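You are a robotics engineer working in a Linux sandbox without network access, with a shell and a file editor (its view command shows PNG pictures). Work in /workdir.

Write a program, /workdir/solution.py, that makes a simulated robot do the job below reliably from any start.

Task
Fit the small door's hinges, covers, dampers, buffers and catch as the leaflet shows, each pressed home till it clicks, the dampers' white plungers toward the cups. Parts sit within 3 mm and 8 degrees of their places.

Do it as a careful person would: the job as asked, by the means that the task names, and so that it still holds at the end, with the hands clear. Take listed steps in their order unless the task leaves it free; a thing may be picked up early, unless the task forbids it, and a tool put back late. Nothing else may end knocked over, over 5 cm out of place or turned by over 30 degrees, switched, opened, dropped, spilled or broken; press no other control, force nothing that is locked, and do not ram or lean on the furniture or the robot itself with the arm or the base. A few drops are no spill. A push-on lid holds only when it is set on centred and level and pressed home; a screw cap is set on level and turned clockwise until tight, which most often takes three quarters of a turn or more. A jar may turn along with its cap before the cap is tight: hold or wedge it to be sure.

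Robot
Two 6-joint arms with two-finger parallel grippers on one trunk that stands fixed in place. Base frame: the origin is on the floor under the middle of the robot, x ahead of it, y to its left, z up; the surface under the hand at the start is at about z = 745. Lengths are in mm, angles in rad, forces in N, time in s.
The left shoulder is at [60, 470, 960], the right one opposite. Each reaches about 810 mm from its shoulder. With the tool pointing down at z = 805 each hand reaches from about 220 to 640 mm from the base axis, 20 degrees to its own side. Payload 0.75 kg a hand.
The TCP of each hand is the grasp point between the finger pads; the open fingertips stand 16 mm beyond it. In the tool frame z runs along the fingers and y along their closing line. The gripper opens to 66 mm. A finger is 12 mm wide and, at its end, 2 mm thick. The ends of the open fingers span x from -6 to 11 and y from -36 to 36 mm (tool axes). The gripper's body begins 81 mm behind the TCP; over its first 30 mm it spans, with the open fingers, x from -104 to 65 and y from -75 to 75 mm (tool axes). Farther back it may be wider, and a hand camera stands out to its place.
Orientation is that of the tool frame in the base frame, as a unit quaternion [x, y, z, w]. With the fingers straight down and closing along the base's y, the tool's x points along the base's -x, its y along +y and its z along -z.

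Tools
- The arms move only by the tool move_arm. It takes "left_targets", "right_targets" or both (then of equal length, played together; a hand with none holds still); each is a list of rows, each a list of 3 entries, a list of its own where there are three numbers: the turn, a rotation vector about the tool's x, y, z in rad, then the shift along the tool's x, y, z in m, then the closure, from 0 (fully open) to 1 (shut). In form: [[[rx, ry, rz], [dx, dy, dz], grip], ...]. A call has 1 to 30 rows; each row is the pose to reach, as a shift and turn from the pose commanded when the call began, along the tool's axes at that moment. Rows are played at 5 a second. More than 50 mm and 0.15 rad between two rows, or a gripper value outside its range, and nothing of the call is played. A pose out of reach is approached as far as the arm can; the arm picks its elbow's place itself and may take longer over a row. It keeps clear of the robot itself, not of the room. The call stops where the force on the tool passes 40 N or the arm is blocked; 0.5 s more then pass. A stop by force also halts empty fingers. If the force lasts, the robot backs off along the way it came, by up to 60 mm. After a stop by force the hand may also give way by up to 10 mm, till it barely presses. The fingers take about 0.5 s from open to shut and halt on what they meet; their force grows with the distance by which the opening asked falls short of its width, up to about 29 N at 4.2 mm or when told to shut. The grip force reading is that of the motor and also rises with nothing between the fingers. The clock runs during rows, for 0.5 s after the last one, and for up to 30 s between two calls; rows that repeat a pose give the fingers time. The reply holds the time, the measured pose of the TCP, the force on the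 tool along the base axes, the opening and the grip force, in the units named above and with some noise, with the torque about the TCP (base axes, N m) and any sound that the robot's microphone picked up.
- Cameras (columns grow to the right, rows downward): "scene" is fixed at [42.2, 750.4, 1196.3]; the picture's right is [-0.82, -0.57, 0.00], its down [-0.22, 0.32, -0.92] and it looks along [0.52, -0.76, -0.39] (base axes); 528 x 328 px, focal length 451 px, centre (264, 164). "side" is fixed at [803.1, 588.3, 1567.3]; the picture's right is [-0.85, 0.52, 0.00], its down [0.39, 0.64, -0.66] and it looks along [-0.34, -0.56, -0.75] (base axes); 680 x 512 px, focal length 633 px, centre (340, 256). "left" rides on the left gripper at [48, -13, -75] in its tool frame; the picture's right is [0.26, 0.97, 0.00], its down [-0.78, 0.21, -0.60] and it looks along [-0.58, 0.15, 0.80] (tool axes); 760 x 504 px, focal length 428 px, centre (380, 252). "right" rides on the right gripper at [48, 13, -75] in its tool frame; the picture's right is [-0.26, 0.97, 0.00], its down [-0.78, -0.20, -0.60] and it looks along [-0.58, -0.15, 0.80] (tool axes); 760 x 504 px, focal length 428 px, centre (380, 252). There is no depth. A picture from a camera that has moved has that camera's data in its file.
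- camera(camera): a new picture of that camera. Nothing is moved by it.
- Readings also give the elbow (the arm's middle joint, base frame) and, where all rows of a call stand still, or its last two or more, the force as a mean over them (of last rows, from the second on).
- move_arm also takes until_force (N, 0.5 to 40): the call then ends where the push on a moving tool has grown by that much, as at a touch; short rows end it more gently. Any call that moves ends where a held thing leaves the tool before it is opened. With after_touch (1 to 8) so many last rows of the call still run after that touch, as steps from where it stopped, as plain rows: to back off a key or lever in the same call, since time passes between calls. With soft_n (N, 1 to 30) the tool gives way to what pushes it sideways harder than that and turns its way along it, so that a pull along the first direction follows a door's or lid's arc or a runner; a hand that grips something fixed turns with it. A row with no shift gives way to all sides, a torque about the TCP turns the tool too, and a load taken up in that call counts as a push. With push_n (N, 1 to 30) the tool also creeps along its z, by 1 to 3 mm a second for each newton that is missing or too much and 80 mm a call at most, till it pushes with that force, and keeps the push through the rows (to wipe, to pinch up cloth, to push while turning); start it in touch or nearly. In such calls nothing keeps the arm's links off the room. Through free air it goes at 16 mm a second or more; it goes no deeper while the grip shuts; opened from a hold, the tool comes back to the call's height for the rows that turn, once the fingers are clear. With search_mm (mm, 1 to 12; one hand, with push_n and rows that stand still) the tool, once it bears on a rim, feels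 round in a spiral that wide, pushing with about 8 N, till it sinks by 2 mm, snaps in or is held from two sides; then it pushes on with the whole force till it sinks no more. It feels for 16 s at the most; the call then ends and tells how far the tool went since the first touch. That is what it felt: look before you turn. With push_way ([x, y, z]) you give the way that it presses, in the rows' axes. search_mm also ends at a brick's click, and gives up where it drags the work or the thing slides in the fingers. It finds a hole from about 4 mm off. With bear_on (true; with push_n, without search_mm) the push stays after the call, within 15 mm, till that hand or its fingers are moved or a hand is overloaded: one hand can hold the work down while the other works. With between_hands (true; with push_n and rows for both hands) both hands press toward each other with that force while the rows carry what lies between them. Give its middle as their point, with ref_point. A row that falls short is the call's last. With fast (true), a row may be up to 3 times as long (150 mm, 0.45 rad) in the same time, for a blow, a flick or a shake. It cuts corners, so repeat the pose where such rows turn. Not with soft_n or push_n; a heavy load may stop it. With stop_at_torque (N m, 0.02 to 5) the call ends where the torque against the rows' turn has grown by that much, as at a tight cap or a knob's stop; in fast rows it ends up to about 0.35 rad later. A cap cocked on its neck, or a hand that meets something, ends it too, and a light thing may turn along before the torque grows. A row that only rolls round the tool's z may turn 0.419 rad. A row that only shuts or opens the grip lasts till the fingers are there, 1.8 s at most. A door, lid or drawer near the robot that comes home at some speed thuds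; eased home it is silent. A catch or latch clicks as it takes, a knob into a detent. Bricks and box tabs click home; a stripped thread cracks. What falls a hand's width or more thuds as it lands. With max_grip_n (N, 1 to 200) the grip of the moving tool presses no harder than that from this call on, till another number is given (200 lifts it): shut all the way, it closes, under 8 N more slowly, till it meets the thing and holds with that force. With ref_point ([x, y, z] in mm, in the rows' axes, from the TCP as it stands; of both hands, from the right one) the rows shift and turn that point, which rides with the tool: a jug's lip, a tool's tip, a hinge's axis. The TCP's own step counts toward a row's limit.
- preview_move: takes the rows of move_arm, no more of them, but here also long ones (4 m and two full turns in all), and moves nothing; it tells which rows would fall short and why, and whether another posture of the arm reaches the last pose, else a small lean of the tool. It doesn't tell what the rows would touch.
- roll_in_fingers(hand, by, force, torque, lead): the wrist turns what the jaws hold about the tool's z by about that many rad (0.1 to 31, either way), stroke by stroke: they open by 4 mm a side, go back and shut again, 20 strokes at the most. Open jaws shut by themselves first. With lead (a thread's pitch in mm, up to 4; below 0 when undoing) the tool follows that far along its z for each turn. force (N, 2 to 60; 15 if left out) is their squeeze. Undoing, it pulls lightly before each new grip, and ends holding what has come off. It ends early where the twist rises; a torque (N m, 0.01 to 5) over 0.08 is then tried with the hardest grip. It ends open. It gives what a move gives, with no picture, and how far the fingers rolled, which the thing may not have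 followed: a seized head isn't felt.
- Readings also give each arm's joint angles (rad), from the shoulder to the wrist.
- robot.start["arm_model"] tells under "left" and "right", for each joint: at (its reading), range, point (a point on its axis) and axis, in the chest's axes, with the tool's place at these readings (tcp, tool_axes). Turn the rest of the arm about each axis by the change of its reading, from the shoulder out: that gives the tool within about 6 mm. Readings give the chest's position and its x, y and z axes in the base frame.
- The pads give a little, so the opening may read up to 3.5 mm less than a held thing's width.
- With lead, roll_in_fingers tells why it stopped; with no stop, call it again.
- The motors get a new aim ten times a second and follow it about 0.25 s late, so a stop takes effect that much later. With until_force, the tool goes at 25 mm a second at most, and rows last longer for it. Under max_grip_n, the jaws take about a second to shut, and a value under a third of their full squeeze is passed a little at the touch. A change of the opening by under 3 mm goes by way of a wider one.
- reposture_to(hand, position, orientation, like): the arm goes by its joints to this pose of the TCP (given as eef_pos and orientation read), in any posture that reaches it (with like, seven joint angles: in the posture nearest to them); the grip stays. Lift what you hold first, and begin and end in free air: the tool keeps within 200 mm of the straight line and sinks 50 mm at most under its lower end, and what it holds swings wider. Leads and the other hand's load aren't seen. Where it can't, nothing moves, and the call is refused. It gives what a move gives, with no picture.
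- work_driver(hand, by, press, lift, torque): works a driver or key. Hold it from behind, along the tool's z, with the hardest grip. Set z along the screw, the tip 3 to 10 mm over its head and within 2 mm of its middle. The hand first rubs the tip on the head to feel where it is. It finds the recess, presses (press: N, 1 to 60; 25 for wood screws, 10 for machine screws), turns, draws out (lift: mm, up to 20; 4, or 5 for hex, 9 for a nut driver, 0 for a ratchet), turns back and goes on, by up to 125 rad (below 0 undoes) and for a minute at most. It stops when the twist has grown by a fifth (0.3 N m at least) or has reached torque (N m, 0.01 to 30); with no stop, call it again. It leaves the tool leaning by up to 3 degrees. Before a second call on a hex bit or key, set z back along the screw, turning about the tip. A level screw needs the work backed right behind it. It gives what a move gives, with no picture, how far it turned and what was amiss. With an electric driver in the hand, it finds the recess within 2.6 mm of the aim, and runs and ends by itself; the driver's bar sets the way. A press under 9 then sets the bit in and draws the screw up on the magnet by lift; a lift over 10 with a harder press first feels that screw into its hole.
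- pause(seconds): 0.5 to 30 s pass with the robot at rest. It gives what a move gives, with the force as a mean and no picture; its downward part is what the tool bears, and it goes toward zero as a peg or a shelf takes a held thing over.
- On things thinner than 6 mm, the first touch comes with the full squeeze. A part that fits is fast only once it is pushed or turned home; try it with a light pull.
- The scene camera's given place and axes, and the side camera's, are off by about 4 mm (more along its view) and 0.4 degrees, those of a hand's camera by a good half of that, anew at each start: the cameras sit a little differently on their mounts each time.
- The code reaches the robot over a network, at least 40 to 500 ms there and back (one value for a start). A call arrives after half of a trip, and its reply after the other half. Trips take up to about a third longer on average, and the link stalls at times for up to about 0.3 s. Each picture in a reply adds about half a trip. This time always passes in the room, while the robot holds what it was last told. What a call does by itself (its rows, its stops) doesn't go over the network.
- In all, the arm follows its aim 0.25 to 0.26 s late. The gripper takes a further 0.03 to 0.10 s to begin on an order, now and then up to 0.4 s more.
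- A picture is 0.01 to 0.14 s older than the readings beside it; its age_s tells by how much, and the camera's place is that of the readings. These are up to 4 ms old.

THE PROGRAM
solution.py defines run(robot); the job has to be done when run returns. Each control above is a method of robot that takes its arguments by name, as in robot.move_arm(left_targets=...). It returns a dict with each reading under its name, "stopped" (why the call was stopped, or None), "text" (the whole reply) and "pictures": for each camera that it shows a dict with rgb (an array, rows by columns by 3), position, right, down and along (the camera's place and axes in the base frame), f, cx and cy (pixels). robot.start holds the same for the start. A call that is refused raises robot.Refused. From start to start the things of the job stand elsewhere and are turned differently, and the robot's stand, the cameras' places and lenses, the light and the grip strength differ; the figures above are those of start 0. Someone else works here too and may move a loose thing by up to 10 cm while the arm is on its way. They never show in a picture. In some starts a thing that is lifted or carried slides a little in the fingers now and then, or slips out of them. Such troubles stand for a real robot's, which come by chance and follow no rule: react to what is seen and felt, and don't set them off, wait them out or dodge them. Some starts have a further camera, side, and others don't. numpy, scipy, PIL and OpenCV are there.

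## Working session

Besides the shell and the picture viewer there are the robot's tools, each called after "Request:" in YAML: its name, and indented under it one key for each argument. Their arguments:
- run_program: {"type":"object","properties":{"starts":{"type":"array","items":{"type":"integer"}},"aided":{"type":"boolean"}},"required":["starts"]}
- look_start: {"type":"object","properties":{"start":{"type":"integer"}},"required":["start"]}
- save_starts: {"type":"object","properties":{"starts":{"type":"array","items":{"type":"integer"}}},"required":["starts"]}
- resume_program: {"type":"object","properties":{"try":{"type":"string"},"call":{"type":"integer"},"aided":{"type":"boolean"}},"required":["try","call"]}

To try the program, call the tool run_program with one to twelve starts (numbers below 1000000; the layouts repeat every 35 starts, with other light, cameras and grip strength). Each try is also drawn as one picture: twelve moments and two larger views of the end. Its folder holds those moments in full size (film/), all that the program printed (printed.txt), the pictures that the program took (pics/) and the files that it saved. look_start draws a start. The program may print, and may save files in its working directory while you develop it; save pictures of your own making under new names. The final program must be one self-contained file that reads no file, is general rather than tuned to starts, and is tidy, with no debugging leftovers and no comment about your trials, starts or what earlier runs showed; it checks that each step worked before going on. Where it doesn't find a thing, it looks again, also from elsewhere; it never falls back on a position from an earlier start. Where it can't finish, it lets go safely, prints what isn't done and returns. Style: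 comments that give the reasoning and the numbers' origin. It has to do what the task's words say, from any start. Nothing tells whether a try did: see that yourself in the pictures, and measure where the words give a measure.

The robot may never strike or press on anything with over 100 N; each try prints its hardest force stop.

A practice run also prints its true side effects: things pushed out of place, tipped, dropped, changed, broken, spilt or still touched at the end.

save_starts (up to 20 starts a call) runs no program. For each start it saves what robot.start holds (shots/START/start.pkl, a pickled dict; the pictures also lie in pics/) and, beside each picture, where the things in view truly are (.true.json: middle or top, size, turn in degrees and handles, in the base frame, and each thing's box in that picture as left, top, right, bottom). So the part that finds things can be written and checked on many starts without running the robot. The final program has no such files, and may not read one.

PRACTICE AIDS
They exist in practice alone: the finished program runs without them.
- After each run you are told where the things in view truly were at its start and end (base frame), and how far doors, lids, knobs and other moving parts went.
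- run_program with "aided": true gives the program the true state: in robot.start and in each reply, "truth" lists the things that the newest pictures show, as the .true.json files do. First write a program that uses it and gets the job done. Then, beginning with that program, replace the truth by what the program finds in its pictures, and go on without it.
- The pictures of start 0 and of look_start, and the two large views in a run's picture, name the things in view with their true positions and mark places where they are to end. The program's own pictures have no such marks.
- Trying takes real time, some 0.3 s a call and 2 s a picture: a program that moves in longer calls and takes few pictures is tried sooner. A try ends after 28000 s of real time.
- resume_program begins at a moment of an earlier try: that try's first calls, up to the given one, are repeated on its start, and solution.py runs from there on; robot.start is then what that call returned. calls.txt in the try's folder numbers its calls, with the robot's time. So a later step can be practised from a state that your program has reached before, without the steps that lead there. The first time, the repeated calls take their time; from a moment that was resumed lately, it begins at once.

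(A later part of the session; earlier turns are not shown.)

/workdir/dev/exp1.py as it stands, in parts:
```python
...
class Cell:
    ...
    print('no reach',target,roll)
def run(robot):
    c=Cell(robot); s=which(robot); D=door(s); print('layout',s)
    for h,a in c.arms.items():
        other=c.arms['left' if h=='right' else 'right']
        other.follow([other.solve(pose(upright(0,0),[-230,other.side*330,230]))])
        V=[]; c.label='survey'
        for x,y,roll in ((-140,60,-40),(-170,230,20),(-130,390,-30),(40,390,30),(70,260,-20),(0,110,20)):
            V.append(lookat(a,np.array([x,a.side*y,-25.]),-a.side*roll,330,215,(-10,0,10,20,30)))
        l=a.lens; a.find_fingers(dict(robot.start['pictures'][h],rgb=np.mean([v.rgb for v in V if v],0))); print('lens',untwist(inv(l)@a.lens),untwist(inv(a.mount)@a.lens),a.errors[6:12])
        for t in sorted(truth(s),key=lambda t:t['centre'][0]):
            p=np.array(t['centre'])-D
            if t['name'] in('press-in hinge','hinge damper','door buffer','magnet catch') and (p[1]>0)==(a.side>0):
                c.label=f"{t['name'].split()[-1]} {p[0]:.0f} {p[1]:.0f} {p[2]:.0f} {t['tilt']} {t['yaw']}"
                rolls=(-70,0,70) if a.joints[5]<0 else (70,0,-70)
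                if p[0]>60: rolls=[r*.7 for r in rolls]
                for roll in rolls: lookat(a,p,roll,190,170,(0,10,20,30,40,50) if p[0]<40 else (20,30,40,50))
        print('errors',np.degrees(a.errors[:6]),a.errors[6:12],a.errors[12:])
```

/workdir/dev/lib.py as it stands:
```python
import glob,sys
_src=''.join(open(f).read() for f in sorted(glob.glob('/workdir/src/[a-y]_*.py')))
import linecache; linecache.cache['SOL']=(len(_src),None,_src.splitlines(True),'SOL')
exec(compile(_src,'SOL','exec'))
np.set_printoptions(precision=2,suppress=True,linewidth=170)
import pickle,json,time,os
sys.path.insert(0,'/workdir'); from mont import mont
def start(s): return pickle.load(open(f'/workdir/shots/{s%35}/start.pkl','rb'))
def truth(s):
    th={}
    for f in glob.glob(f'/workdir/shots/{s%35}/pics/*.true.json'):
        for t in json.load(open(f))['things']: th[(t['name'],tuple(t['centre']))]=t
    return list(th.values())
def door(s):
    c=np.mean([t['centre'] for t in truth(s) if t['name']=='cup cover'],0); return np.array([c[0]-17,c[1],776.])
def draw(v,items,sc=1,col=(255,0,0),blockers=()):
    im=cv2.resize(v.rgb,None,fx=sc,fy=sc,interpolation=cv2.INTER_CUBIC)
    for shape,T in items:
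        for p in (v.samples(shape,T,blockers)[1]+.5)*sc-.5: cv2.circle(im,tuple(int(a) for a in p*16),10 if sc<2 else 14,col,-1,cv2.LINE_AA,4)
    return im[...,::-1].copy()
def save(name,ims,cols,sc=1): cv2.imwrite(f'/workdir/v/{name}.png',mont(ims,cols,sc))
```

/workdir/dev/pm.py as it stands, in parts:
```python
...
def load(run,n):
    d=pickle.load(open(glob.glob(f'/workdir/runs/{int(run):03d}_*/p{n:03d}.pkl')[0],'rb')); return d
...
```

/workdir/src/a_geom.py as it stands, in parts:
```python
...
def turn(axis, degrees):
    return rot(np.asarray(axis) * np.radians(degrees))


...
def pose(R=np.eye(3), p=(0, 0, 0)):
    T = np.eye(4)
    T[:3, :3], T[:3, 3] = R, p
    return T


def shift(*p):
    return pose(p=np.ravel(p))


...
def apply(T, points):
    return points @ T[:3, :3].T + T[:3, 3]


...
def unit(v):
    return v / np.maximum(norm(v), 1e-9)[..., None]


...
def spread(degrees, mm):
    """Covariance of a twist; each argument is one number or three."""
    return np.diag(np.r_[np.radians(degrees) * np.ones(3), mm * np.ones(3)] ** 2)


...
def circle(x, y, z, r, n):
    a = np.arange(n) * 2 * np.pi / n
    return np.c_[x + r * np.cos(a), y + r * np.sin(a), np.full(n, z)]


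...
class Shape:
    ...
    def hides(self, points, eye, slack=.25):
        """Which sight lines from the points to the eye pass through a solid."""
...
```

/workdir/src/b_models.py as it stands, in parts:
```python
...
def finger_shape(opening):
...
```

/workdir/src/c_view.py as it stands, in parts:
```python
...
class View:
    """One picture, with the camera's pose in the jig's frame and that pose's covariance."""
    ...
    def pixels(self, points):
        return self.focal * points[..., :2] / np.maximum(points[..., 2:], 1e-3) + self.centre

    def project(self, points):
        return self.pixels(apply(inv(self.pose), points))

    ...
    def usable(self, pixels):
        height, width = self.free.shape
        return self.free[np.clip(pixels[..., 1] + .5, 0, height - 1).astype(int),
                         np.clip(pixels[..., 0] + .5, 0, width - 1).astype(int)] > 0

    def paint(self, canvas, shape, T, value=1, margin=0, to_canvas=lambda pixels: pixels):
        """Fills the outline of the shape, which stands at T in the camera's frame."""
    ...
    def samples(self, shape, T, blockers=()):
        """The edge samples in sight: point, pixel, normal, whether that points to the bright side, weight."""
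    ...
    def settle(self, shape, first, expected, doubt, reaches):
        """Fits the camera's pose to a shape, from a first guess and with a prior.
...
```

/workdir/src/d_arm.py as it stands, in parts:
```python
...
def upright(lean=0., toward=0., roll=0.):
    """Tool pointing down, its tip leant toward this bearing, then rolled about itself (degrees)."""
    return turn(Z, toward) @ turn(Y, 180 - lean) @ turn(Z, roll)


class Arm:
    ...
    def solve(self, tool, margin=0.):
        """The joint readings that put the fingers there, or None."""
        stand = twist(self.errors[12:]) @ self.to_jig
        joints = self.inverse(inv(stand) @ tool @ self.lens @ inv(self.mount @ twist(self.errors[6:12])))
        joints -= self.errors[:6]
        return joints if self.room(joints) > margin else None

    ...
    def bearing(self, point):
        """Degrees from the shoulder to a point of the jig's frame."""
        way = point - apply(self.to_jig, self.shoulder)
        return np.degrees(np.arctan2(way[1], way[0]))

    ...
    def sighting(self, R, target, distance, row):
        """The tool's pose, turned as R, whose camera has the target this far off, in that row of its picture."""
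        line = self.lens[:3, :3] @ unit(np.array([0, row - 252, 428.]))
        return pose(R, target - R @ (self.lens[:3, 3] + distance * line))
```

```bash
cd /workdir/dev; head -12 ../runs/007_start5/printed.txt; cat >> lib.py <<'E'
def rundir(r): return glob.glob(f'/workdir/runs/{int(r):03d}_*')[0]
def views(r,sel=None):
    V=[]
    for d in pickle.load(open(rundir(r)+'/views.pkl','rb')):
        if sel is not None and not (sel(d) if callable(sel) else d['n'] in sel): continue
        v=View(dict(rgb=cv2.imread(rundir(r)+f"/v{d['n']:03d}.png")[...,::-1].copy(),f=d['f'],cx=380,cy=252,along=Z,right=X,position=Z))
        v.pose,v.doubt,v.d,v.located=d['pose'],d['doubt'],d,d['located']; v.paint(v.free,finger_shape(d['opening']),inv(d['lens']),0,7); V.append(v)
    return V
def overlay(v):
    im=draw(v,[(JIG,inv(v.pose))]); im[v.free==0]//=2; im[v.free==0,1]+=60; cv2.putText(im,f"{v.d['n']} {v.d['label']}",(4,22),0,.8,(0,0,255),2); return im
E
python3 -c "
from lib import *
save('a',[overlay(v) for v in views(7,[17,18,19,20,21,22,23,29,12])],3,.7)"
```

```text
look 0  left 226 0.82 res [ 0. -0. -0.] [ 0.01 -0.    0.  ]
look 1  right 426 0.94 res [-0. -0. -0.] [-0. -0.  0.]
layout 5
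look 2 survey left 487 0.84 res [-0.    0.01 -0.03] [-0.    0.   -0.01]
look 3 survey left 376 0.89 res [-0.03 -0.   -0.01] [ 0.03  0.09 -0.04]
look 4 survey left 355 0.88 res [0.01 0.02 0.  ] [ 0.05 -0.04  0.01]
look 5 survey left 109 0.74 res [0.05 0.02 0.  ] [-0.05 -0.21  0.11]
look 6 survey left 307 0.85 res [ 0.02 -0.06  0.03] [-0.21  0.01  0.03]
look 7 survey left 475 0.89 res [ 0.03 -0.02 -0.  ] [-0.27  0.07 -0.23]
lens [ 0.    0.   -0.   -0.15 -0.05  0.14] [-0.    0.   -0.01 -0.33 -1.15  0.75] [-0.   -0.   -0.   -0.23 -1.32  0.96]
look 8 buffer -157 39 -10 0 160.0 left 311 0.88 res [-0.01 -0.01  0.01] [ 0.    0.05 -0.23]
look 9 buffer -157 39 -10 0 160.0 left 466 0.87 res [-0.08 -0.04 -0.03] [ 0.02  0.14 -0.11]
```

View /workdir/v/a.png

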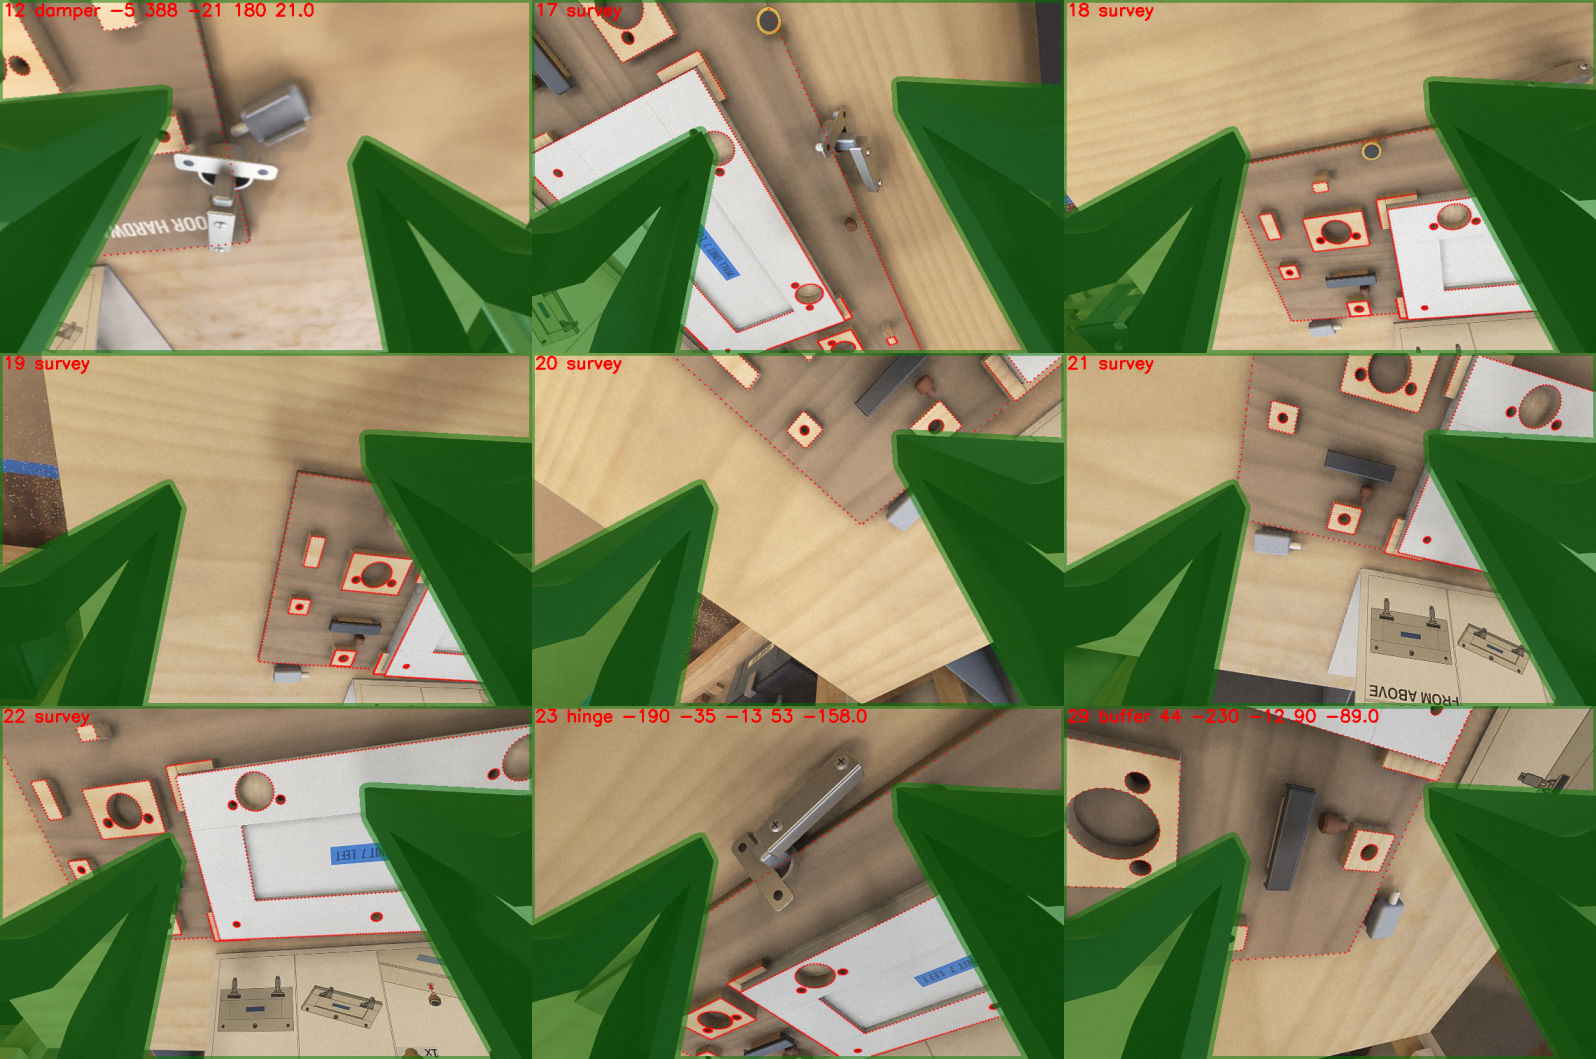

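```bash
cd /workdir/dev; cat > cover.py <<'E'
from exp1 import *
class R: start=start(1)
os.chdir('/tmp'); c=Cell(R); a=c.arms['right']; a.errors*=0; a.lens=a.mount
v=View(R.start['pictures']['right']); v.paint(v.free,finger_shape(66),inv(a.lens),0,7)
P=np.array([[x,y,-8.] for x in range(-235,186,15) for y in range(-455,1,15) if not(x>110 and y>-200)]); w=np.where((abs(P[:,0])<95)&(P[:,1]>-180),.15,1)
def seen(x,y,roll,lean,D,dist=360):
    a.to_jig=shift(-np.array(D)); t=np.array([x,y,-25.])
    for l in range(lean,50,10):
        T=a.sighting(upright(l,a.bearing(t),roll),t,dist,215)
        if a.solve(T,.05) is not None: break
    else: return np.zeros(len(P))
    v.pose=T@a.lens; Q=apply(inv(v.pose),P); r=unit(v.pose[:3,3]-P)
    u=v.pixels(Q); ok=np.all([v.usable(u+d) for d in([15,0],[-15,0],[0,15],[0,-15])],0)
    return ok*np.clip((r[:,2]-.45)/.35,0,1)*~JIG.hides(P*[1,1,0]+[0,0,1]*np.where((abs(P[:,:1])<95)&(P[:,1:2]>-180),1,-5),v.pose[:3,3])
Ds=[(553,-20,776),(603,80,776),(553,-120,776)]
C=[(x,y,r,l) for x in range(-200,121,40) for y in range(-440,1,40) for r in(-60,-30,0,30,60) for l in(-20,-10)]
S=np.array([np.concatenate([seen(*k,D) for D in Ds]) for k in C]); W=np.tile(w,3)
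f=lambda n:(1-np.exp(-n*.9))@W
for N in (6,7):
    sel=[]
    for it in range(N*5):
        if len(sel)==N: sel.pop(0)
        sel.append(int(f(S[sel].sum(0)+S).argmax()))
    n=(S[sel]>.2).sum(0); print([C[i] for i in sel],[round(((n>=k)@W)/W.sum(),3) for k in(1,2,3)])
E
python3 cover.py
```

```text
look 0  left 374 0.92 res [-0.01  0.   -0.  ] [-0.01 -0.03  0.04]
look 1  right 355 0.9 res [ 0.  0. -0.] [-0.    0.01  0.01]
[(-80, -280, 30, -20), (-80, -360, 0, -20), (-160, -240, -30, -20), (-120, -200, 30, -20), (-40, -360, 0, -20), (-120, -80, 30, -20)] [np.float64(0.981), np.float64(0.965), np.float64(0.868)]
[(-80, -240, 30, -20), (-80, -360, 0, -20), (-160, -240, -30, -20), (-120, -160, 30, -20), (-40, -400, -30, -20), (-120, -80, 30, -20), (-40, -320, 30, -20)] [np.float64(0.982), np.float64(0.977), np.float64(0.911)]
```

```bash
cd /workdir/dev; python3 - <<'E'
s=open('exp1.py').read()
s=s.replace("((-140,60,-40),(-170,230,20),(-130,390,-30),(40,390,30),(70,260,-20),(0,110,20))","((-120,80,30),(-120,200,30),(-60,300,30),(-40,360,0),(-60,400,-30),(-160,240,-30))").replace("330,215,(-10,0,10,20,30)","360,215,(-20,-10,0,10,20,30)")
s=s.replace("def run(robot):\n","def run(robot):\n    sys.stdout=open('log.txt','w',1)\n")
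open('exp1.py','w').write(s)
E
```

```text
(no output)
```

Request:
run_program:
  starts: [1,2,3,4,6,9,11,17,20,23,25,28]

```text
start 1: the program ran to its end; ended at 110 s after 68 calls; force stops 0; side effects: none; picture: runs/008_start1/film.png
truly, at the start (base frame, mm): press-in hinge middle [572.0, 416.0, 759.0], turned -163.0 degrees; press-in hinge middle [378.0, -253.0, 767.0], turned -161.0 degrees; cup cover middle [570.0, 225.0, 768.0], turned -90.0 degrees; cup cover middle [570.0, -265.0, 768.0], turned -90.0 degrees; hinge damper middle [369.0, 28.0, 767.0], turned -87.0 degrees; hinge damper middle [627.0, -295.0, 770.0], turned -33.0 degrees; door buffer middle [498.0, 327.0, 766.0], turned 148.0 degrees; door buffer middle [640.0, -353.0, 766.0], turned 151.0 degrees; magnet catch middle [444.0, -395.0, 754.0], turned 14.0 degrees; door jig board middle [520.0, -20.0, 763.0], turned -90.0 degrees; small cabinet door middle [553.0, -20.0, 766.0], turned -90.0 degrees
truly, at the end (base frame, mm): press-in hinge middle [572.0, 416.0, 759.0], turned -163.0 degrees; press-in hinge middle [378.0, -253.0, 767.0], turned -161.0 degrees; cup cover middle [570.0, 225.0, 768.0], turned -90.0 degrees; cup cover middle [570.0, -265.0, 768.0], turned -90.0 degrees; hinge damper middle [369.0, 28.0, 767.0], turned -87.0 degrees; hinge damper middle [627.0, -295.0, 770.0], turned -33.0 degrees; door buffer middle [498.0, 327.0, 766.0], turned 148.0 degrees; door buffer middle [640.0, -353.0, 766.0], turned 151.0 degrees; magnet catch middle [444.0, -395.0, 754.0], turned 14.0 degrees; door leaflet middle [802.0, -81.0, 878.0], turned -91.0 degrees; small cabinet door middle [553.0, -20.0, 766.0], turned -90.0 degrees; door jig board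 middle [520.0, -20.0, 763.0], turned -90.0 degrees

start 2: the program ran to its end; ended at 106 s after 68 calls; force stops 0; side effects: none; picture: runs/008_start2/film.png
truly, at the start (base frame, mm): press-in hinge middle [348.0, 126.0, 763.0], turned -70.0 degrees; press-in hinge middle [361.0, -25.0, 759.0], turned -178.0 degrees; cup cover middle [570.0, 175.0, 768.0], turned -90.0 degrees; cup cover middle [570.0, -315.0, 768.0], turned -90.0 degrees; hinge damper middle [389.0, 216.0, 767.0], turned -46.0 degrees; hinge damper middle [512.0, -470.0, 755.0], turned -51.0 degrees; door buffer middle [533.0, 156.0, 764.0], turned 88.0 degrees; door buffer middle [427.0, -461.0, 754.0], turned 125.0 degrees; magnet catch middle [367.0, -289.0, 754.0], turned 105.0 degrees; door jig board middle [520.0, -70.0, 763.0], turned -90.0 degrees; small cabinet door middle [553.0, -70.0, 766.0], turned -90.0 degrees
truly, at the end (base frame, mm): press-in hinge middle [265.0, 137.0, 759.0], turned -67.0 degrees; press-in hinge middle [361.0, -25.0, 759.0], turned -178.0 degrees; cup cover middle [570.0, 175.0, 768.0], turned -90.0 degrees; cup cover middle [570.0, -315.0, 768.0], turned -90.0 degrees; hinge damper middle [389.0, 216.0, 767.0], turned -46.0 degrees; hinge damper middle [512.0, -470.0, 755.0], turned -51.0 degrees; door buffer middle [533.0, 156.0, 764.0], turned 88.0 degrees; door buffer middle [427.0, -461.0, 754.0], turned 125.0 degrees; magnet catch middle [367.0, -289.0, 754.0], turned 105.0 degrees; small cabinet door middle [553.0, -70.0, 766.0], turned -90.0 degrees; door jig board middle [520.0, -70.0, 763.0], turned -90.0 degrees

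start 3: the program ran to its end; ended at 103 s after 68 calls; force stops 0; side effects: none; picture: runs/008_start3/film.png
truly, at the start (base frame, mm): press-in hinge middle [378.0, 165.0, 767.0], turned -121.0 degrees; press-in hinge middle [395.0, -113.0, 770.0], turned 40.0 degrees; cup cover middle [570.0, 225.0, 768.0], turned -90.0 degrees; cup cover middle [570.0, -265.0, 768.0], turned -90.0 degrees; hinge damper middle [508.0, 226.0, 772.0], turned -173.0 degrees; hinge damper middle [390.0, -361.0, 767.0], turned -116.0 degrees; door buffer middle [351.0, 304.0, 754.0], turned -141.0 degrees; door buffer middle [429.0, -198.0, 766.0], turned -110.0 degrees; magnet catch middle [406.0, -413.0, 754.0], turned -155.0 degrees; door jig board middle [520.0, -20.0, 763.0], turned -90.0 degrees; small cabinet door middle [553.0, -20.0, 766.0], turned -90.0 degrees
truly, at the end (base frame, mm): press-in hinge middle [378.0, 165.0, 767.0], turned -121.0 degrees; press-in hinge middle [395.0, -113.0, 770.0], turned 40.0 degrees; cup cover middle [570.0, 225.0, 768.0], turned -90.0 degrees; cup cover middle [570.0, -265.0, 768.0], turned -90.0 degrees; hinge damper middle [508.0, 226.0, 772.0], turned -173.0 degrees; hinge damper middle [390.0, -361.0, 767.0], turned -116.0 degrees; door buffer middle [351.0, 304.0, 754.0], turned -141.0 degrees; door buffer middle [429.0, -198.0, 766.0], turned -110.0 degrees; magnet catch middle [406.0, -413.0, 754.0], turned -155.0 degrees; door jig board middle [520.0, -20.0, 763.0], turned -90.0 degrees; small cabinet door middle [553.0, -20.0, 766.0], turned -90.0 degrees; door leaflet middle [794.0, -8.0, 878.0], turned -91.0 degrees

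start 4: the program ran to its end; ended at 104 s after 68 calls; force stops 0; side effects: none; picture: runs/008_start4/film.png
truly, at the start (base frame, mm): press-in hinge middle [386.0, -82.0, 767.0], turned -36.0 degrees; press-in hinge middle [388.0, -355.0, 762.0], turned 94.0 degrees; cup cover middle [570.0, 175.0, 768.0], turned -90.0 degrees; cup cover middle [570.0, -315.0, 768.0], turned -90.0 degrees; hinge damper middle [418.0, 250.0, 767.0], turned -17.0 degrees; hinge damper middle [487.0, -448.0, 755.0], turned 95.0 degrees; door buffer middle [531.0, 316.0, 754.0], turned -84.0 degrees; door buffer middle [415.0, -180.0, 766.0], turned -140.0 degrees; magnet catch middle [709.0, -301.0, 754.0], turned -102.0 degrees; door jig board middle [520.0, -70.0, 763.0], turned -90.0 degrees; small cabinet door middle [553.0, -70.0, 766.0], turned -90.0 degrees
truly, at the end (base frame, mm): press-in hinge middle [386.0, -82.0, 767.0], turned -36.0 degrees; press-in hinge middle [388.0, -355.0, 762.0], turned 94.0 degrees; cup cover middle [570.0, 175.0, 768.0], turned -90.0 degrees; cup cover middle [570.0, -315.0, 768.0], turned -90.0 degrees; hinge damper middle [418.0, 250.0, 767.0], turned -17.0 degrees; hinge damper middle [487.0, -448.0, 755.0], turned 95.0 degrees; door buffer middle [531.0, 316.0, 754.0], turned -84.0 degrees; door buffer middle [415.0, -180.0, 766.0], turned -140.0 degrees; magnet catch middle [709.0, -301.0, 754.0], turned -102.0 degrees; small cabinet door middle [553.0, -70.0, 766.0], turned -90.0 degrees; door jig board middle [520.0, -70.0, 763.0], turned -90.0 degrees; door leaflet middle [795.0, -37.0, 878.0], turned -87.0 degrees

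start 6: the program ran to its end; ended at 117 s after 68 calls; force stops 0; side effects: none; picture: runs/008_start6/film.png
truly, at the start (base frame, mm): press-in hinge middle [408.0, 4.0, 770.0], turned 174.0 degrees; press-in hinge middle [694.0, -407.0, 761.0], turned 135.0 degrees; cup cover middle [570.0, 175.0, 768.0], turned -90.0 degrees; cup cover middle [570.0, -315.0, 768.0], turned -90.0 degrees; hinge damper middle [365.0, 178.0, 757.0], turned 176.0 degrees; hinge damper middle [505.0, -455.0, 756.0], turned 158.0 degrees; door buffer middle [387.0, 133.0, 766.0], turned 80.0 degrees; door buffer middle [443.0, -319.0, 766.0], turned -5.0 degrees; magnet catch middle [425.0, -263.0, 766.0], turned -177.0 degrees; door jig board middle [520.0, -70.0, 763.0], turned -90.0 degrees; small cabinet door middle [553.0, -70.0, 766.0], turned -90.0 degrees
truly, at the end (base frame, mm): press-in hinge middle [408.0, 4.0, 770.0], turned 174.0 degrees; press-in hinge middle [694.0, -407.0, 761.0], turned 135.0 degrees; cup cover middle [570.0, 175.0, 768.0], turned -90.0 degrees; cup cover middle [570.0, -315.0, 768.0], turned -90.0 degrees; hinge damper middle [365.0, 178.0, 757.0], turned 176.0 degrees; hinge damper middle [505.0, -455.0, 756.0], turned 158.0 degrees; door buffer middle [387.0, 133.0, 766.0], turned 80.0 degrees; door buffer middle [443.0, -319.0, 766.0], turned -5.0 degrees; magnet catch middle [425.0, -263.0, 766.0], turned -177.0 degrees; door leaflet middle [791.0, -88.0, 878.0], turned -93.0 degrees; small cabinet door middle [553.0, -70.0, 766.0], turned -90.0 degrees; door jig board middle [520.0, -70.0, 763.0], turned -90.0 degrees

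start 9: the program ran to its end; ended at 104 s after 68 calls; force stops 0; side effects: none; picture: runs/008_start9/film.png
truly, at the start (base frame, mm): press-in hinge middle [346.0, 252.0, 763.0], turned -110.0 degrees; press-in hinge middle [413.0, -266.0, 779.0], turned 125.0 degrees; cup cover middle [570.0, 225.0, 768.0], turned -90.0 degrees; cup cover middle [570.0, -265.0, 768.0], turned -90.0 degrees; hinge damper middle [493.0, 389.0, 755.0], turned -29.0 degrees; hinge damper middle [403.0, -98.0, 767.0], turned 34.0 degrees; door buffer middle [561.0, 373.0, 754.0], turned 108.0 degrees; door buffer middle [555.0, -438.0, 754.0], turned -167.0 degrees; magnet catch middle [635.0, -412.0, 754.0], turned 138.0 degrees; door jig board middle [520.0, -20.0, 763.0], turned -90.0 degrees; small cabinet door middle [553.0, -20.0, 766.0], turned -90.0 degrees
truly, at the end (base frame, mm): press-in hinge middle [346.0, 252.0, 763.0], turned -110.0 degrees; press-in hinge middle [413.0, -266.0, 779.0], turned 125.0 degrees; cup cover middle [570.0, 225.0, 768.0], turned -90.0 degrees; cup cover middle [570.0, -265.0, 768.0], turned -90.0 degrees; hinge damper middle [493.0, 389.0, 755.0], turned -29.0 degrees; hinge damper middle [403.0, -98.0, 767.0], turned 34.0 degrees; door buffer middle [561.0, 373.0, 754.0], turned 108.0 degrees; door buffer middle [555.0, -438.0, 754.0], turned -167.0 degrees; magnet catch middle [635.0, -412.0, 754.0], turned 138.0 degrees; door leaflet middle [790.0, -108.0, 878.0], turned -86.0 degrees; small cabinet door middle [553.0, -20.0, 766.0], turned -90.0 degrees; door jig board middle [520.0, -20.0, 763.0], turned -90.0 degrees

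start 11: the program ran to its end; ended at 121 s after 68 calls; force stops 0; side effects: none; picture: runs/008_start11/film.png
truly, at the start (base frame, mm): press-in hinge middle [489.0, 281.0, 765.0], turned -4.0 degrees; press-in hinge middle [517.0, -474.0, 759.0], turned -70.0 degrees; cup cover middle [570.0, 175.0, 768.0], turned -90.0 degrees; cup cover middle [570.0, -315.0, 768.0], turned -90.0 degrees; hinge damper middle [399.0, 53.0, 767.0], turned -176.0 degrees; hinge damper middle [390.0, -444.0, 760.0], turned -117.0 degrees; door buffer middle [615.0, 267.0, 766.0], turned 167.0 degrees; door buffer middle [417.0, -91.0, 766.0], turned 48.0 degrees; magnet catch middle [464.0, -380.0, 767.0], turned 160.0 degrees; door jig board middle [520.0, -70.0, 763.0], turned -90.0 degrees; small cabinet door middle [553.0, -70.0, 766.0], turned -90.0 degrees
truly, at the end (base frame, mm): press-in hinge middle [489.0, 281.0, 765.0], turned -4.0 degrees; press-in hinge middle [517.0, -474.0, 759.0], turned -70.0 degrees; cup cover middle [570.0, 175.0, 768.0], turned -90.0 degrees; cup cover middle [570.0, -315.0, 768.0], turned -90.0 degrees; hinge damper middle [399.0, 53.0, 767.0], turned -176.0 degrees; hinge damper middle [390.0, -444.0, 760.0], turned -117.0 degrees; door buffer middle [615.0, 267.0, 766.0], turned 167.0 degrees; door buffer middle [417.0, -91.0, 766.0], turned 48.0 degrees; magnet catch middle [464.0, -380.0, 767.0], turned 160.0 degrees; door jig board middle [520.0, -70.0, 763.0], turned -90.0 degrees; small cabinet door middle [553.0, -70.0, 766.0], turned -90.0 degrees

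start 17: the program ran to its end; ended at 120 s after 68 calls; force stops 0; side effects: none; picture: runs/008_start17/film.png
truly, at the start (base frame, mm): press-in hinge middle [381.0, 209.0, 762.0], turned 67.0 degrees; press-in hinge middle [348.0, 71.0, 761.0], turned -140.0 degrees; cup cover middle [570.0, 225.0, 768.0], turned -90.0 degrees; cup cover middle [570.0, -265.0, 768.0], turned -90.0 degrees; hinge damper middle [597.0, 364.0, 756.0], turned 52.0 degrees; hinge damper middle [592.0, -427.0, 755.0], turned -107.0 degrees; door buffer middle [546.0, 356.0, 754.0], turned 113.0 degrees; door buffer middle [371.0, -151.0, 754.0], turned 83.0 degrees; magnet catch middle [366.0, -357.0, 754.0], turned -80.0 degrees; door jig board middle [520.0, -20.0, 763.0], turned -90.0 degrees; small cabinet door middle [553.0, -20.0, 766.0], turned -90.0 degrees
truly, at the end (base frame, mm): press-in hinge middle [381.0, 209.0, 762.0], turned 67.0 degrees; press-in hinge middle [348.0, 71.0, 761.0], turned -140.0 degrees; cup cover middle [570.0, 225.0, 768.0], turned -90.0 degrees; cup cover middle [570.0, -265.0, 768.0], turned -90.0 degrees; hinge damper middle [597.0, 364.0, 756.0], turned 52.0 degrees; hinge damper middle [592.0, -427.0, 755.0], turned -107.0 degrees; door buffer middle [546.0, 356.0, 754.0], turned 113.0 degrees; door buffer middle [371.0, -151.0, 754.0], turned 83.0 degrees; magnet catch middle [366.0, -357.0, 754.0], turned -80.0 degrees; door leaflet middle [786.0, -65.0, 878.0], turned -86.0 degrees; small cabinet door middle [553.0, -20.0, 766.0], turned -90.0 degrees; door jig board middle [520.0, -20.0, 763.0], turned -90.0 degrees

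start 20: the program ran to its end; ended at 103 s after 68 calls; force stops 0; side effects: none; picture: runs/008_start20/film.png
truly, at the start (base frame, mm): press-in hinge middle [410.0, 380.0, 767.0], turned -101.0 degrees; press-in hinge middle [731.0, -244.0, 761.0], turned 11.0 degrees; cup cover middle [620.0, 325.0, 768.0], turned -90.0 degrees; cup cover middle [620.0, -165.0, 768.0], turned -90.0 degrees; hinge damper middle [473.0, 475.0, 757.0], turned -129.0 degrees; hinge damper middle [464.0, -68.0, 767.0], turned -115.0 degrees; door buffer middle [623.0, 456.0, 754.0], turned 49.0 degrees; door buffer middle [473.0, -246.0, 766.0], turned -161.0 degrees; magnet catch middle [590.0, -340.0, 754.0], turned -81.0 degrees; door jig board middle [570.0, 80.0, 763.0], turned -90.0 degrees; small cabinet door middle [603.0, 80.0, 766.0], turned -90.0 degrees
truly, at the end (base frame, mm): press-in hinge middle [410.0, 380.0, 767.0], turned -101.0 degrees; press-in hinge middle [731.0, -244.0, 761.0], turned 11.0 degrees; cup cover middle [620.0, 325.0, 768.0], turned -90.0 degrees; cup cover middle [620.0, -165.0, 768.0], turned -90.0 degrees; hinge damper middle [473.0, 475.0, 757.0], turned -129.0 degrees; hinge damper middle [464.0, -68.0, 767.0], turned -115.0 degrees; door buffer middle [623.0, 456.0, 754.0], turned 49.0 degrees; door buffer middle [473.0, -246.0, 766.0], turned -161.0 degrees; magnet catch middle [590.0, -340.0, 754.0], turned -81.0 degrees; small cabinet door middle [603.0, 80.0, 766.0], turned -90.0 degrees; door jig board middle [570.0, 80.0, 763.0], turned -90.0 degrees; door leaflet middle [844.0, 77.0, 878.0], turned -87.0 degrees

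start 23: the program ran to its end; ended at 106 s after 68 calls; force stops 0; side effects: none; picture: runs/008_start23/film.png
truly, at the start (base frame, mm): press-in hinge middle [360.0, 20.0, 759.0], turned -3.0 degrees; press-in hinge middle [381.0, -263.0, 767.0], turned -148.0 degrees; cup cover middle [570.0, 225.0, 768.0], turned -90.0 degrees; cup cover middle [570.0, -265.0, 768.0], turned -90.0 degrees; hinge damper middle [573.0, 363.0, 758.0], turned -1.0 degrees; hinge damper middle [656.0, -320.0, 767.0], turned -126.0 degrees; door buffer middle [453.0, 273.0, 766.0], turned -169.0 degrees; door buffer middle [521.0, -426.0, 754.0], turned 103.0 degrees; magnet catch middle [391.0, -375.0, 766.0], turned -71.0 degrees; door jig board middle [520.0, -20.0, 763.0], turned -90.0 degrees; small cabinet door middle [553.0, -20.0, 766.0], turned -90.0 degrees
truly, at the end (base frame, mm): press-in hinge middle [360.0, 20.0, 759.0], turned -3.0 degrees; press-in hinge middle [381.0, -263.0, 767.0], turned -148.0 degrees; cup cover middle [570.0, 225.0, 768.0], turned -90.0 degrees; cup cover middle [570.0, -265.0, 768.0], turned -90.0 degrees; hinge damper middle [573.0, 363.0, 758.0], turned -1.0 degrees; hinge damper middle [656.0, -320.0, 767.0], turned -126.0 degrees; door buffer middle [453.0, 273.0, 766.0], turned -169.0 degrees; door buffer middle [521.0, -426.0, 754.0], turned 103.0 degrees; magnet catch middle [391.0, -375.0, 766.0], turned -71.0 degrees; small cabinet door middle [553.0, -20.0, 766.0], turned -90.0 degrees; door jig board middle [520.0, -20.0, 763.0], turned -90.0 degrees

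start 25: the program ran to its end; ended at 120 s after 68 calls; force stops 0; side effects: none; picture: runs/008_start25/film.png
truly, at the start (base frame, mm): press-in hinge middle [414.0, 312.0, 770.0], turned 3.0 degrees; press-in hinge middle [400.0, -335.0, 770.0], turned -179.0 degrees; cup cover middle [570.0, 225.0, 768.0], turned -90.0 degrees; cup cover middle [570.0, -265.0, 768.0], turned -90.0 degrees; hinge damper middle [646.0, 279.0, 767.0], turned -127.0 degrees; hinge damper middle [552.0, -431.0, 755.0], turned 20.0 degrees; door buffer middle [510.0, 395.0, 754.0], turned 103.0 degrees; door buffer middle [698.0, -321.0, 752.0], turned -85.0 degrees; magnet catch middle [530.0, -286.0, 766.0], turned -40.0 degrees; door jig board middle [520.0, -20.0, 763.0], turned -90.0 degrees; small cabinet door middle [553.0, -20.0, 766.0], turned -90.0 degrees
truly, at the end (base frame, mm): press-in hinge middle [414.0, 312.0, 770.0], turned 3.0 degrees; press-in hinge middle [400.0, -335.0, 770.0], turned -179.0 degrees; cup cover middle [570.0, 225.0, 768.0], turned -90.0 degrees; cup cover middle [570.0, -265.0, 768.0], turned -90.0 degrees; hinge damper middle [646.0, 279.0, 767.0], turned -127.0 degrees; hinge damper middle [552.0, -431.0, 755.0], turned 20.0 degrees; door buffer middle [510.0, 395.0, 754.0], turned 103.0 degrees; door buffer middle [698.0, -321.0, 752.0], turned -85.0 degrees; magnet catch middle [530.0, -286.0, 766.0], turned -40.0 degrees; small cabinet door middle [553.0, -20.0, 766.0], turned -90.0 degrees; door jig board middle [520.0, -20.0, 763.0], turned -90.0 degrees; door leaflet middle [800.0, 37.0, 878.0], turned -89.0 degrees

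start 28: the program ran to its end; ended at 117 s after 68 calls; force stops 0; side effects: none; picture: runs/008_start28/film.png
truly, at the start (base frame, mm): press-in hinge middle [656.0, 335.0, 770.0], turned 9.0 degrees; press-in hinge middle [477.0, -375.0, 759.0], turned -64.0 degrees; cup cover middle [570.0, 275.0, 768.0], turned -90.0 degrees; cup cover middle [570.0, -215.0, 768.0], turned -90.0 degrees; hinge damper middle [387.0, 396.0, 760.0], turned 78.0 degrees; hinge damper middle [626.0, -308.0, 767.0], turned -90.0 degrees; door buffer middle [392.0, 161.0, 766.0], turned -38.0 degrees; door buffer middle [433.0, -49.0, 766.0], turned -30.0 degrees; magnet catch middle [479.0, -217.0, 766.0], turned 170.0 degrees; door jig board middle [520.0, 30.0, 763.0], turned -90.0 degrees; small cabinet door middle [553.0, 30.0, 766.0], turned -90.0 degrees
truly, at the end (base frame, mm): press-in hinge middle [656.0, 335.0, 770.0], turned 9.0 degrees; press-in hinge middle [479.0, -396.0, 764.0], turned 62.0 degrees; cup cover middle [570.0, 275.0, 768.0], turned -90.0 degrees; cup cover middle [570.0, -215.0, 768.0], turned -90.0 degrees; hinge damper middle [387.0, 396.0, 760.0], turned 78.0 degrees; hinge damper middle [626.0, -308.0, 767.0], turned -90.0 degrees; door buffer middle [392.0, 161.0, 766.0], turned -38.0 degrees; door buffer middle [433.0, -49.0, 766.0], turned -30.0 degrees; magnet catch middle [479.0, -217.0, 766.0], turned 170.0 degrees; small cabinet door middle [553.0, 30.0, 766.0], turned -90.0 degrees; door jig board middle [520.0, 30.0, 763.0], turned -90.0 degrees; door leaflet middle [786.0, -6.0, 878.0], turned -92.0 degrees
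```

```bash
cd /workdir/dev; sed -i 's#^def rundir(r).*#def rundir(r): return glob.glob("/workdir/runs/%03d_start%s"%(tuple(r) if isinstance(r,tuple) else (r,"*")))[0]#' lib.py
for s in 1 2 3 4 6 9 11 17 20 23 25 28; do ls -l --time-style=+%T ../runs/008_start$s/log.txt | awk '{printf "%s ", $6}'; grep -c "" ../runs/008_start$s/log.txt | tr '\n' ' '; grep -E ">>|no reach" ../runs/008_start$s/log.txt | head -3; grep errors ../runs/008_start$s/log.txt | cut -c1-50 | tr '\n' ' '; echo; done
python3 - <<'E'
from lib import *
import re
R=[];S=[]
for f in glob.glob('/workdir/runs/008*/log.txt'):
    for l in open(f):
        if l.startswith('look'):
            a=[float(x) for x in re.findall(r'-?\d+\.\d*',l.split('res')[1])]; m=l.split('res')[0].split()[-2:]; R.append(a); S.append([float(x) for x in m])
        if l.startswith('lens'): print(l.strip()) if len(R)<140 else 0
R=np.array(R);S=np.array(S); print(R.std(0),abs(R).max(0),np.percentile(S,[0,2,10,50],axis=0))
E
```

```text
22:23:43 40 errors [-1.91  0.27 -0.34  5.14 -2.96 -2.15] [ 0.  errors [-0.2  -0.45  0.04  0.77 -0.31 -3.04] [ 0.  
22:23:47 40 errors [-0.84  0.17  0.27  2.85  0.85 -0.2 ] [-0.  errors [-0.13  0.08  0.05  0.5  -1.43 -4.31] [ 0.  
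22:25:05 40 errors [ 1.14  0.1  -0.28 -3.89  0.13 -2.32] [-0.  errors [ 0.36  0.04 -0.35 -1.11  1.19  2.04] [ 0.  
22:23:44 40 errors [ 0.3  -0.3   0.04 -0.59  0.28  1.58] [ 0.  errors [ 0.06 -0.27  0.06  0.49 -1.09  3.46] [-0.  
22:23:56 40 errors [ 0.94 -0.13 -0.01 -2.93 -0.27  3.68] [-0.  errors [-0.39 -0.15  0.56  1.41  0.14 -1.68] [ 0.  
22:24:27 40 errors [ 1.37 -0.03  0.3  -4.17  0.67  0.1 ] [-0.0 errors [-1.02 -0.09  0.25  2.95  0.37 -0.59] [-0.  
22:25:17 40 errors [-1.01 -0.25  0.34  3.06  0.06 -2.77] [ 0.  errors [-0.58 -0.1   0.23  1.72 -0.53 -1.13] [-0.  
22:24:45 40 errors [ 0.3  -0.04  0.13 -1.82 -2.75 -0.21] [ 0.  errors [ 1.12  0.26  0.04 -3.54  0.25  1.87] [ 0.0 
22:24:28 40 errors [ 0.04  0.08  0.31 -1.11  0.43  5.09] [-0.0 errors [ 0.98  0.05 -0.21 -4.3   0.12  3.22] [ 0.  
22:24:31 40 errors [-0.53 -0.06  0.34  1.71 -1.77 -1.18] [ 0.  errors [ 0.07  0.01 -0.28  0.07  0.25 -1.76] [ 0.  
22:25:18 40 errors [ 0.97 -0.25  0.06 -3.24 -0.6  -0.48] [-0.  errors [-0.03 -0.16  0.23 -0.21 -1.24  1.23] [-0.  
22:25:16 40 errors [ 0.32 -0.08 -0.01 -1.12 -0.86  2.71] [-0.  errors [ 1.03 -0.17  0.25 -3.54 -1.02 -2.61] [ 0.  
lens [-0.    0.   -0.   -0.09 -0.03  0.05] [-0.    0.   -0.    0.04 -0.12  4.7 ] [ 0.    0.   -0.    0.13  0.07  4.09]
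lens [-0.   -0.   -0.    0.04 -0.05  0.05] [ 0.    0.    0.   -0.02 -1.29  1.65] [ 0.01  0.   -0.    0.15 -0.73  1.91]
lens [-0.    0.    0.   -0.07 -0.06  0.04] [-0.   -0.    0.01  0.16  2.39 -0.92] [-0.    0.    0.   -0.21  1.7   0.94]
lens [ 0.   -0.   -0.    0.02 -0.02  0.05] [ 0.   -0.    0.   -1.38 -2.81 -1.93] [ 0.    0.    0.   -1.95 -2.85 -2.41]
lens [ 0.    0.   -0.   -0.08  0.03  0.  ] [ 0.    0.   -0.   -1.9  -0.19 -0.47] [ 0.    0.    0.   -1.85 -1.01  0.39]
lens [ 0.   -0.    0.    0.06  0.04  0.04] [ 0.    0.    0.   -1.13 -0.94 -3.  ] [ 0.    0.    0.   -1.06 -1.72 -3.02]
lens [ 0.    0.    0.   -0.05  0.02  0.04] [-0.    0.   -0.   -2.58 -0.61  4.89] [-0.    0.    0.   -2.19 -0.09  3.69]
lens [ 0.    0.   -0.   -0.01  0.02  0.03] [ 0.   -0.    0.    1.15  0.04  1.87] [0.   0.   0.   0.91 0.18 1.62]
[0.02 0.02 0.03 0.13 0.09 0.08] [0.14 0.1  0.1  1.83 0.63 0.28] [[  0.     0.  ]
 [  6.76   0.43]
 [ 41.9    0.74]
 [302.     0.9 ]]
```

```bash
cd /workdir/dev; cat >> lib.py <<'E'
RUNS=[(8,s) for s in(1,2,3,4,6,9,11,17,20,23,25,28)]+[(7,5)]
def crop(v,p,r,size=160,items=(),blockers=()):
    Q=apply(inv(v.pose),np.array(p,float)); c=v.pixels(Q); sc=size/2/(r*v.focal/Q[2]); M=np.array([[sc,0,size/2-sc*c[0]],[0,sc,size/2-sc*c[1]]])
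    im=cv2.warpAffine(v.rgb[...,::-1],M,(size,size),flags=cv2.INTER_CUBIC)
    for sh,T in items:
        for q in v.samples(sh,T,blockers)[1]: cv2.circle(im,tuple(int(a*16) for a in M@np.r_[q,1]),10,(0,0,255),-1,cv2.LINE_AA,4)
    return im
def closeups(kind):
    for r in RUNS:
        V=views(r,lambda d:d['label'].startswith(kind))
        for i in range(0,len(V),3):
            a=V[i].d['label'].split(); yield r,V[i:i+3],np.array(a[1:4],float),float(a[4]),float(a[5])
E
python3 - <<'E'
from lib import *
save('a',[crop(V[i%3],p,60,200) for i,(r,V,p,t,y) in enumerate(closeups('hinge'))][:24],8)
ims=[crop(V[i%3],p,32,125) for i,(r,V,p,t,y) in enumerate(closeups('damper'))]+[crop(V[i%3],p,18,125) for k in('buffer','catch') for i,(r,V,p,t,y) in enumerate(closeups(k))]
save('b',ims,13)
E
```

```text
(no output)
```

View /workdir/v/a.png

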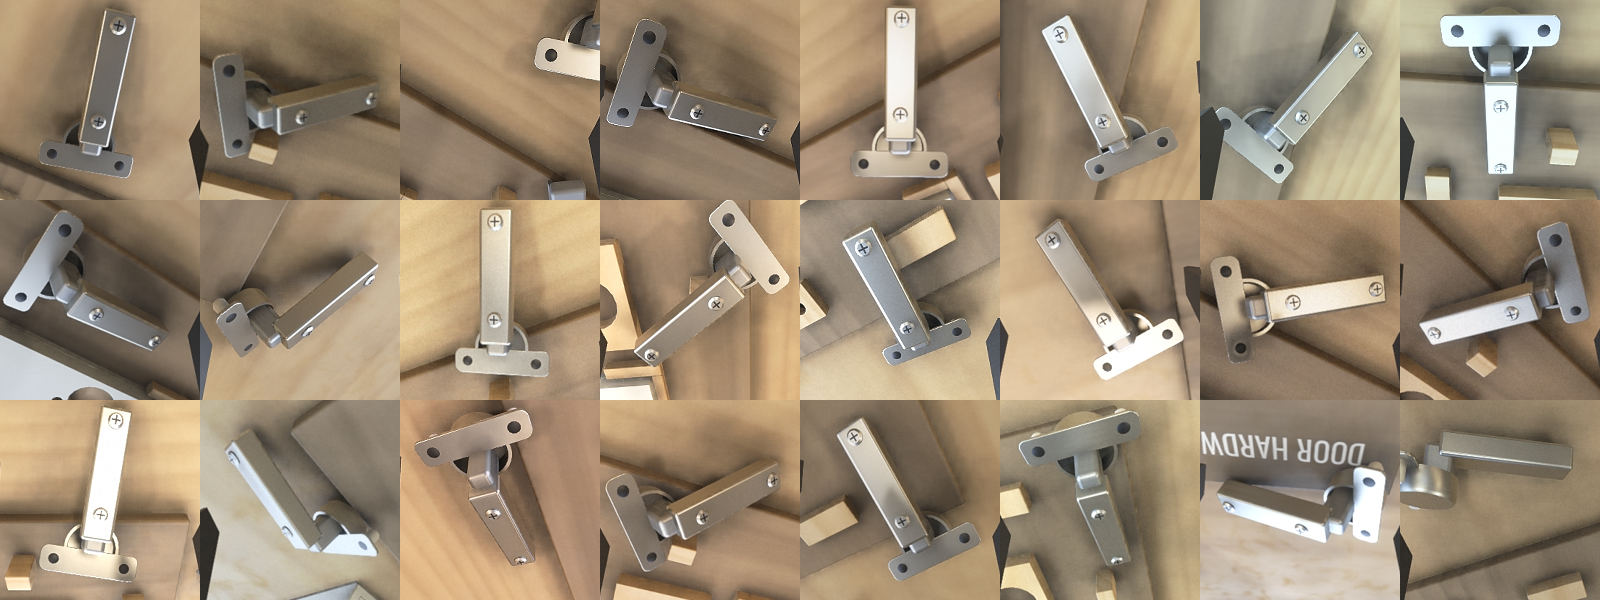

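View /workdir/v/b.png

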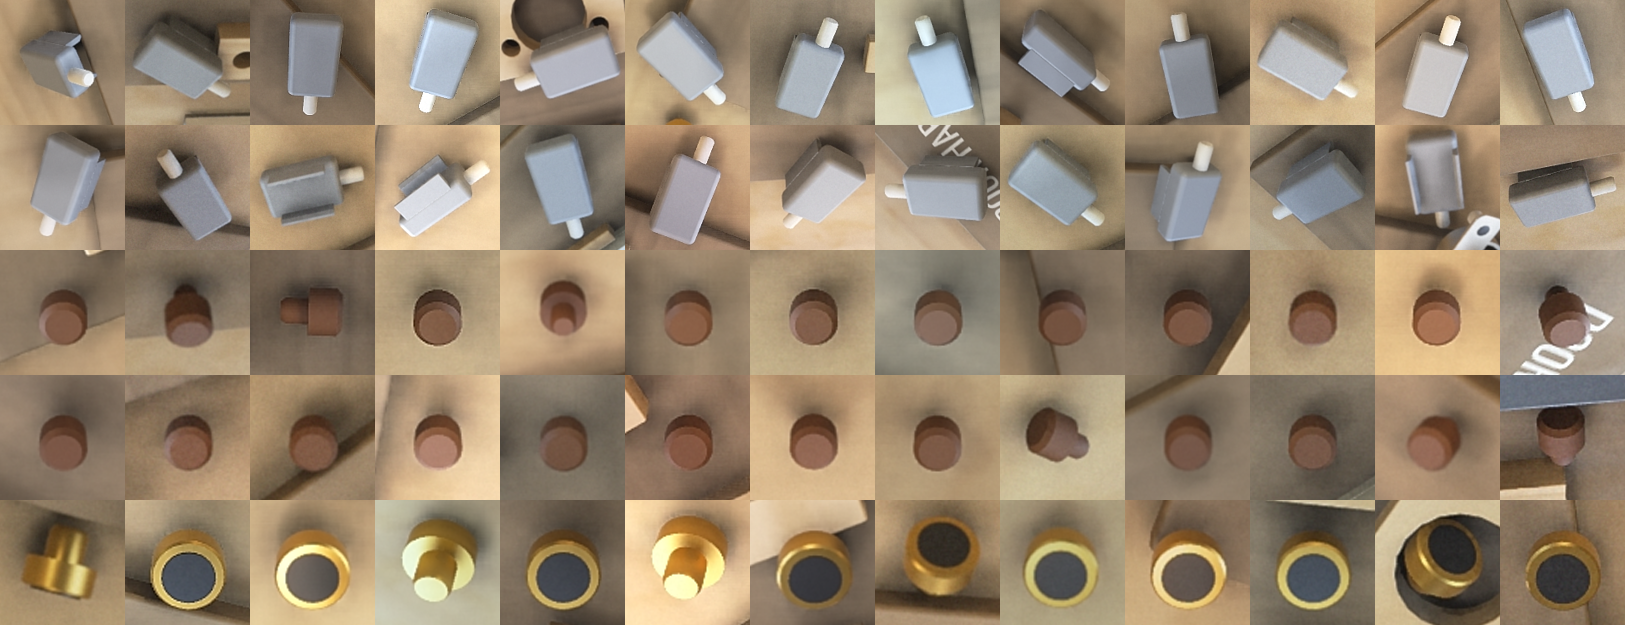

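```bash
cd /workdir/dev; cat > t.py <<'E'
from lib import *
from scipy.optimize import minimize
LF={1:(802,-81,-91),3:(794,-8,-91),4:(795,-37,-87),6:(791,-88,-93),9:(790,-108,-86),17:(786,-65,-86),20:(844,77,-87),25:(800,37,-89),28:(786,-6,-92),5:(783,-112,-88)}
V=[]
for s,(x,y,a) in LF.items():
    d=start(s); D=door(s); L=pose(turn(Z,a+90),np.array([x,y,745.])-D)
    for n in('scene','side'):
        v=View(d['pictures'][n]); v.pose=shift(-D)@v.pose; v.pose=v.settle(JIG,v.pose,v.pose,spread(.5,6),(6,4,3,2,2))[2]; V.append((v,L))
def rect(v,T,w,h,sc):
    ys,zs=np.meshgrid(np.arange(w,-w,-1/sc),np.arange(h,-20,-1/sc)); u=v.project(apply(T,np.stack([0*ys,ys,zs],-1))).astype('f4')
    return cv2.remap(v.rgb,u,None,cv2.INTER_CUBIC).astype('f4')
def st(p,sc=.7): return np.array([rect(v,L@pose(turn(Y,p[1]),[p[0],0,0]),230,320,sc) for v,L in V if (inv(L@pose(turn(Y,29)))@v.pose)[0,3]<-450])
def f(p):
    g=st(p)[:,20:-20,20:-20].mean(3); g=np.array([a-cv2.blur(a,(15,15)) for a in g]); return -g.mean(0).var()
r=min((minimize(f,[a,29],method='Nelder-Mead',options=dict(initial_simplex=[[a,29],[a+3,29],[a,31]],maxfev=50)) for a in(-95,-88)),key=lambda r:r.fun); print(r.x)
im=np.median(st(r.x,2),0).clip(0,255).astype('u1')[...,::-1].copy(); cv2.imwrite('../v/a.png',im)
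E
python3 t.py
```

```text
[-99.91  30.03]
```

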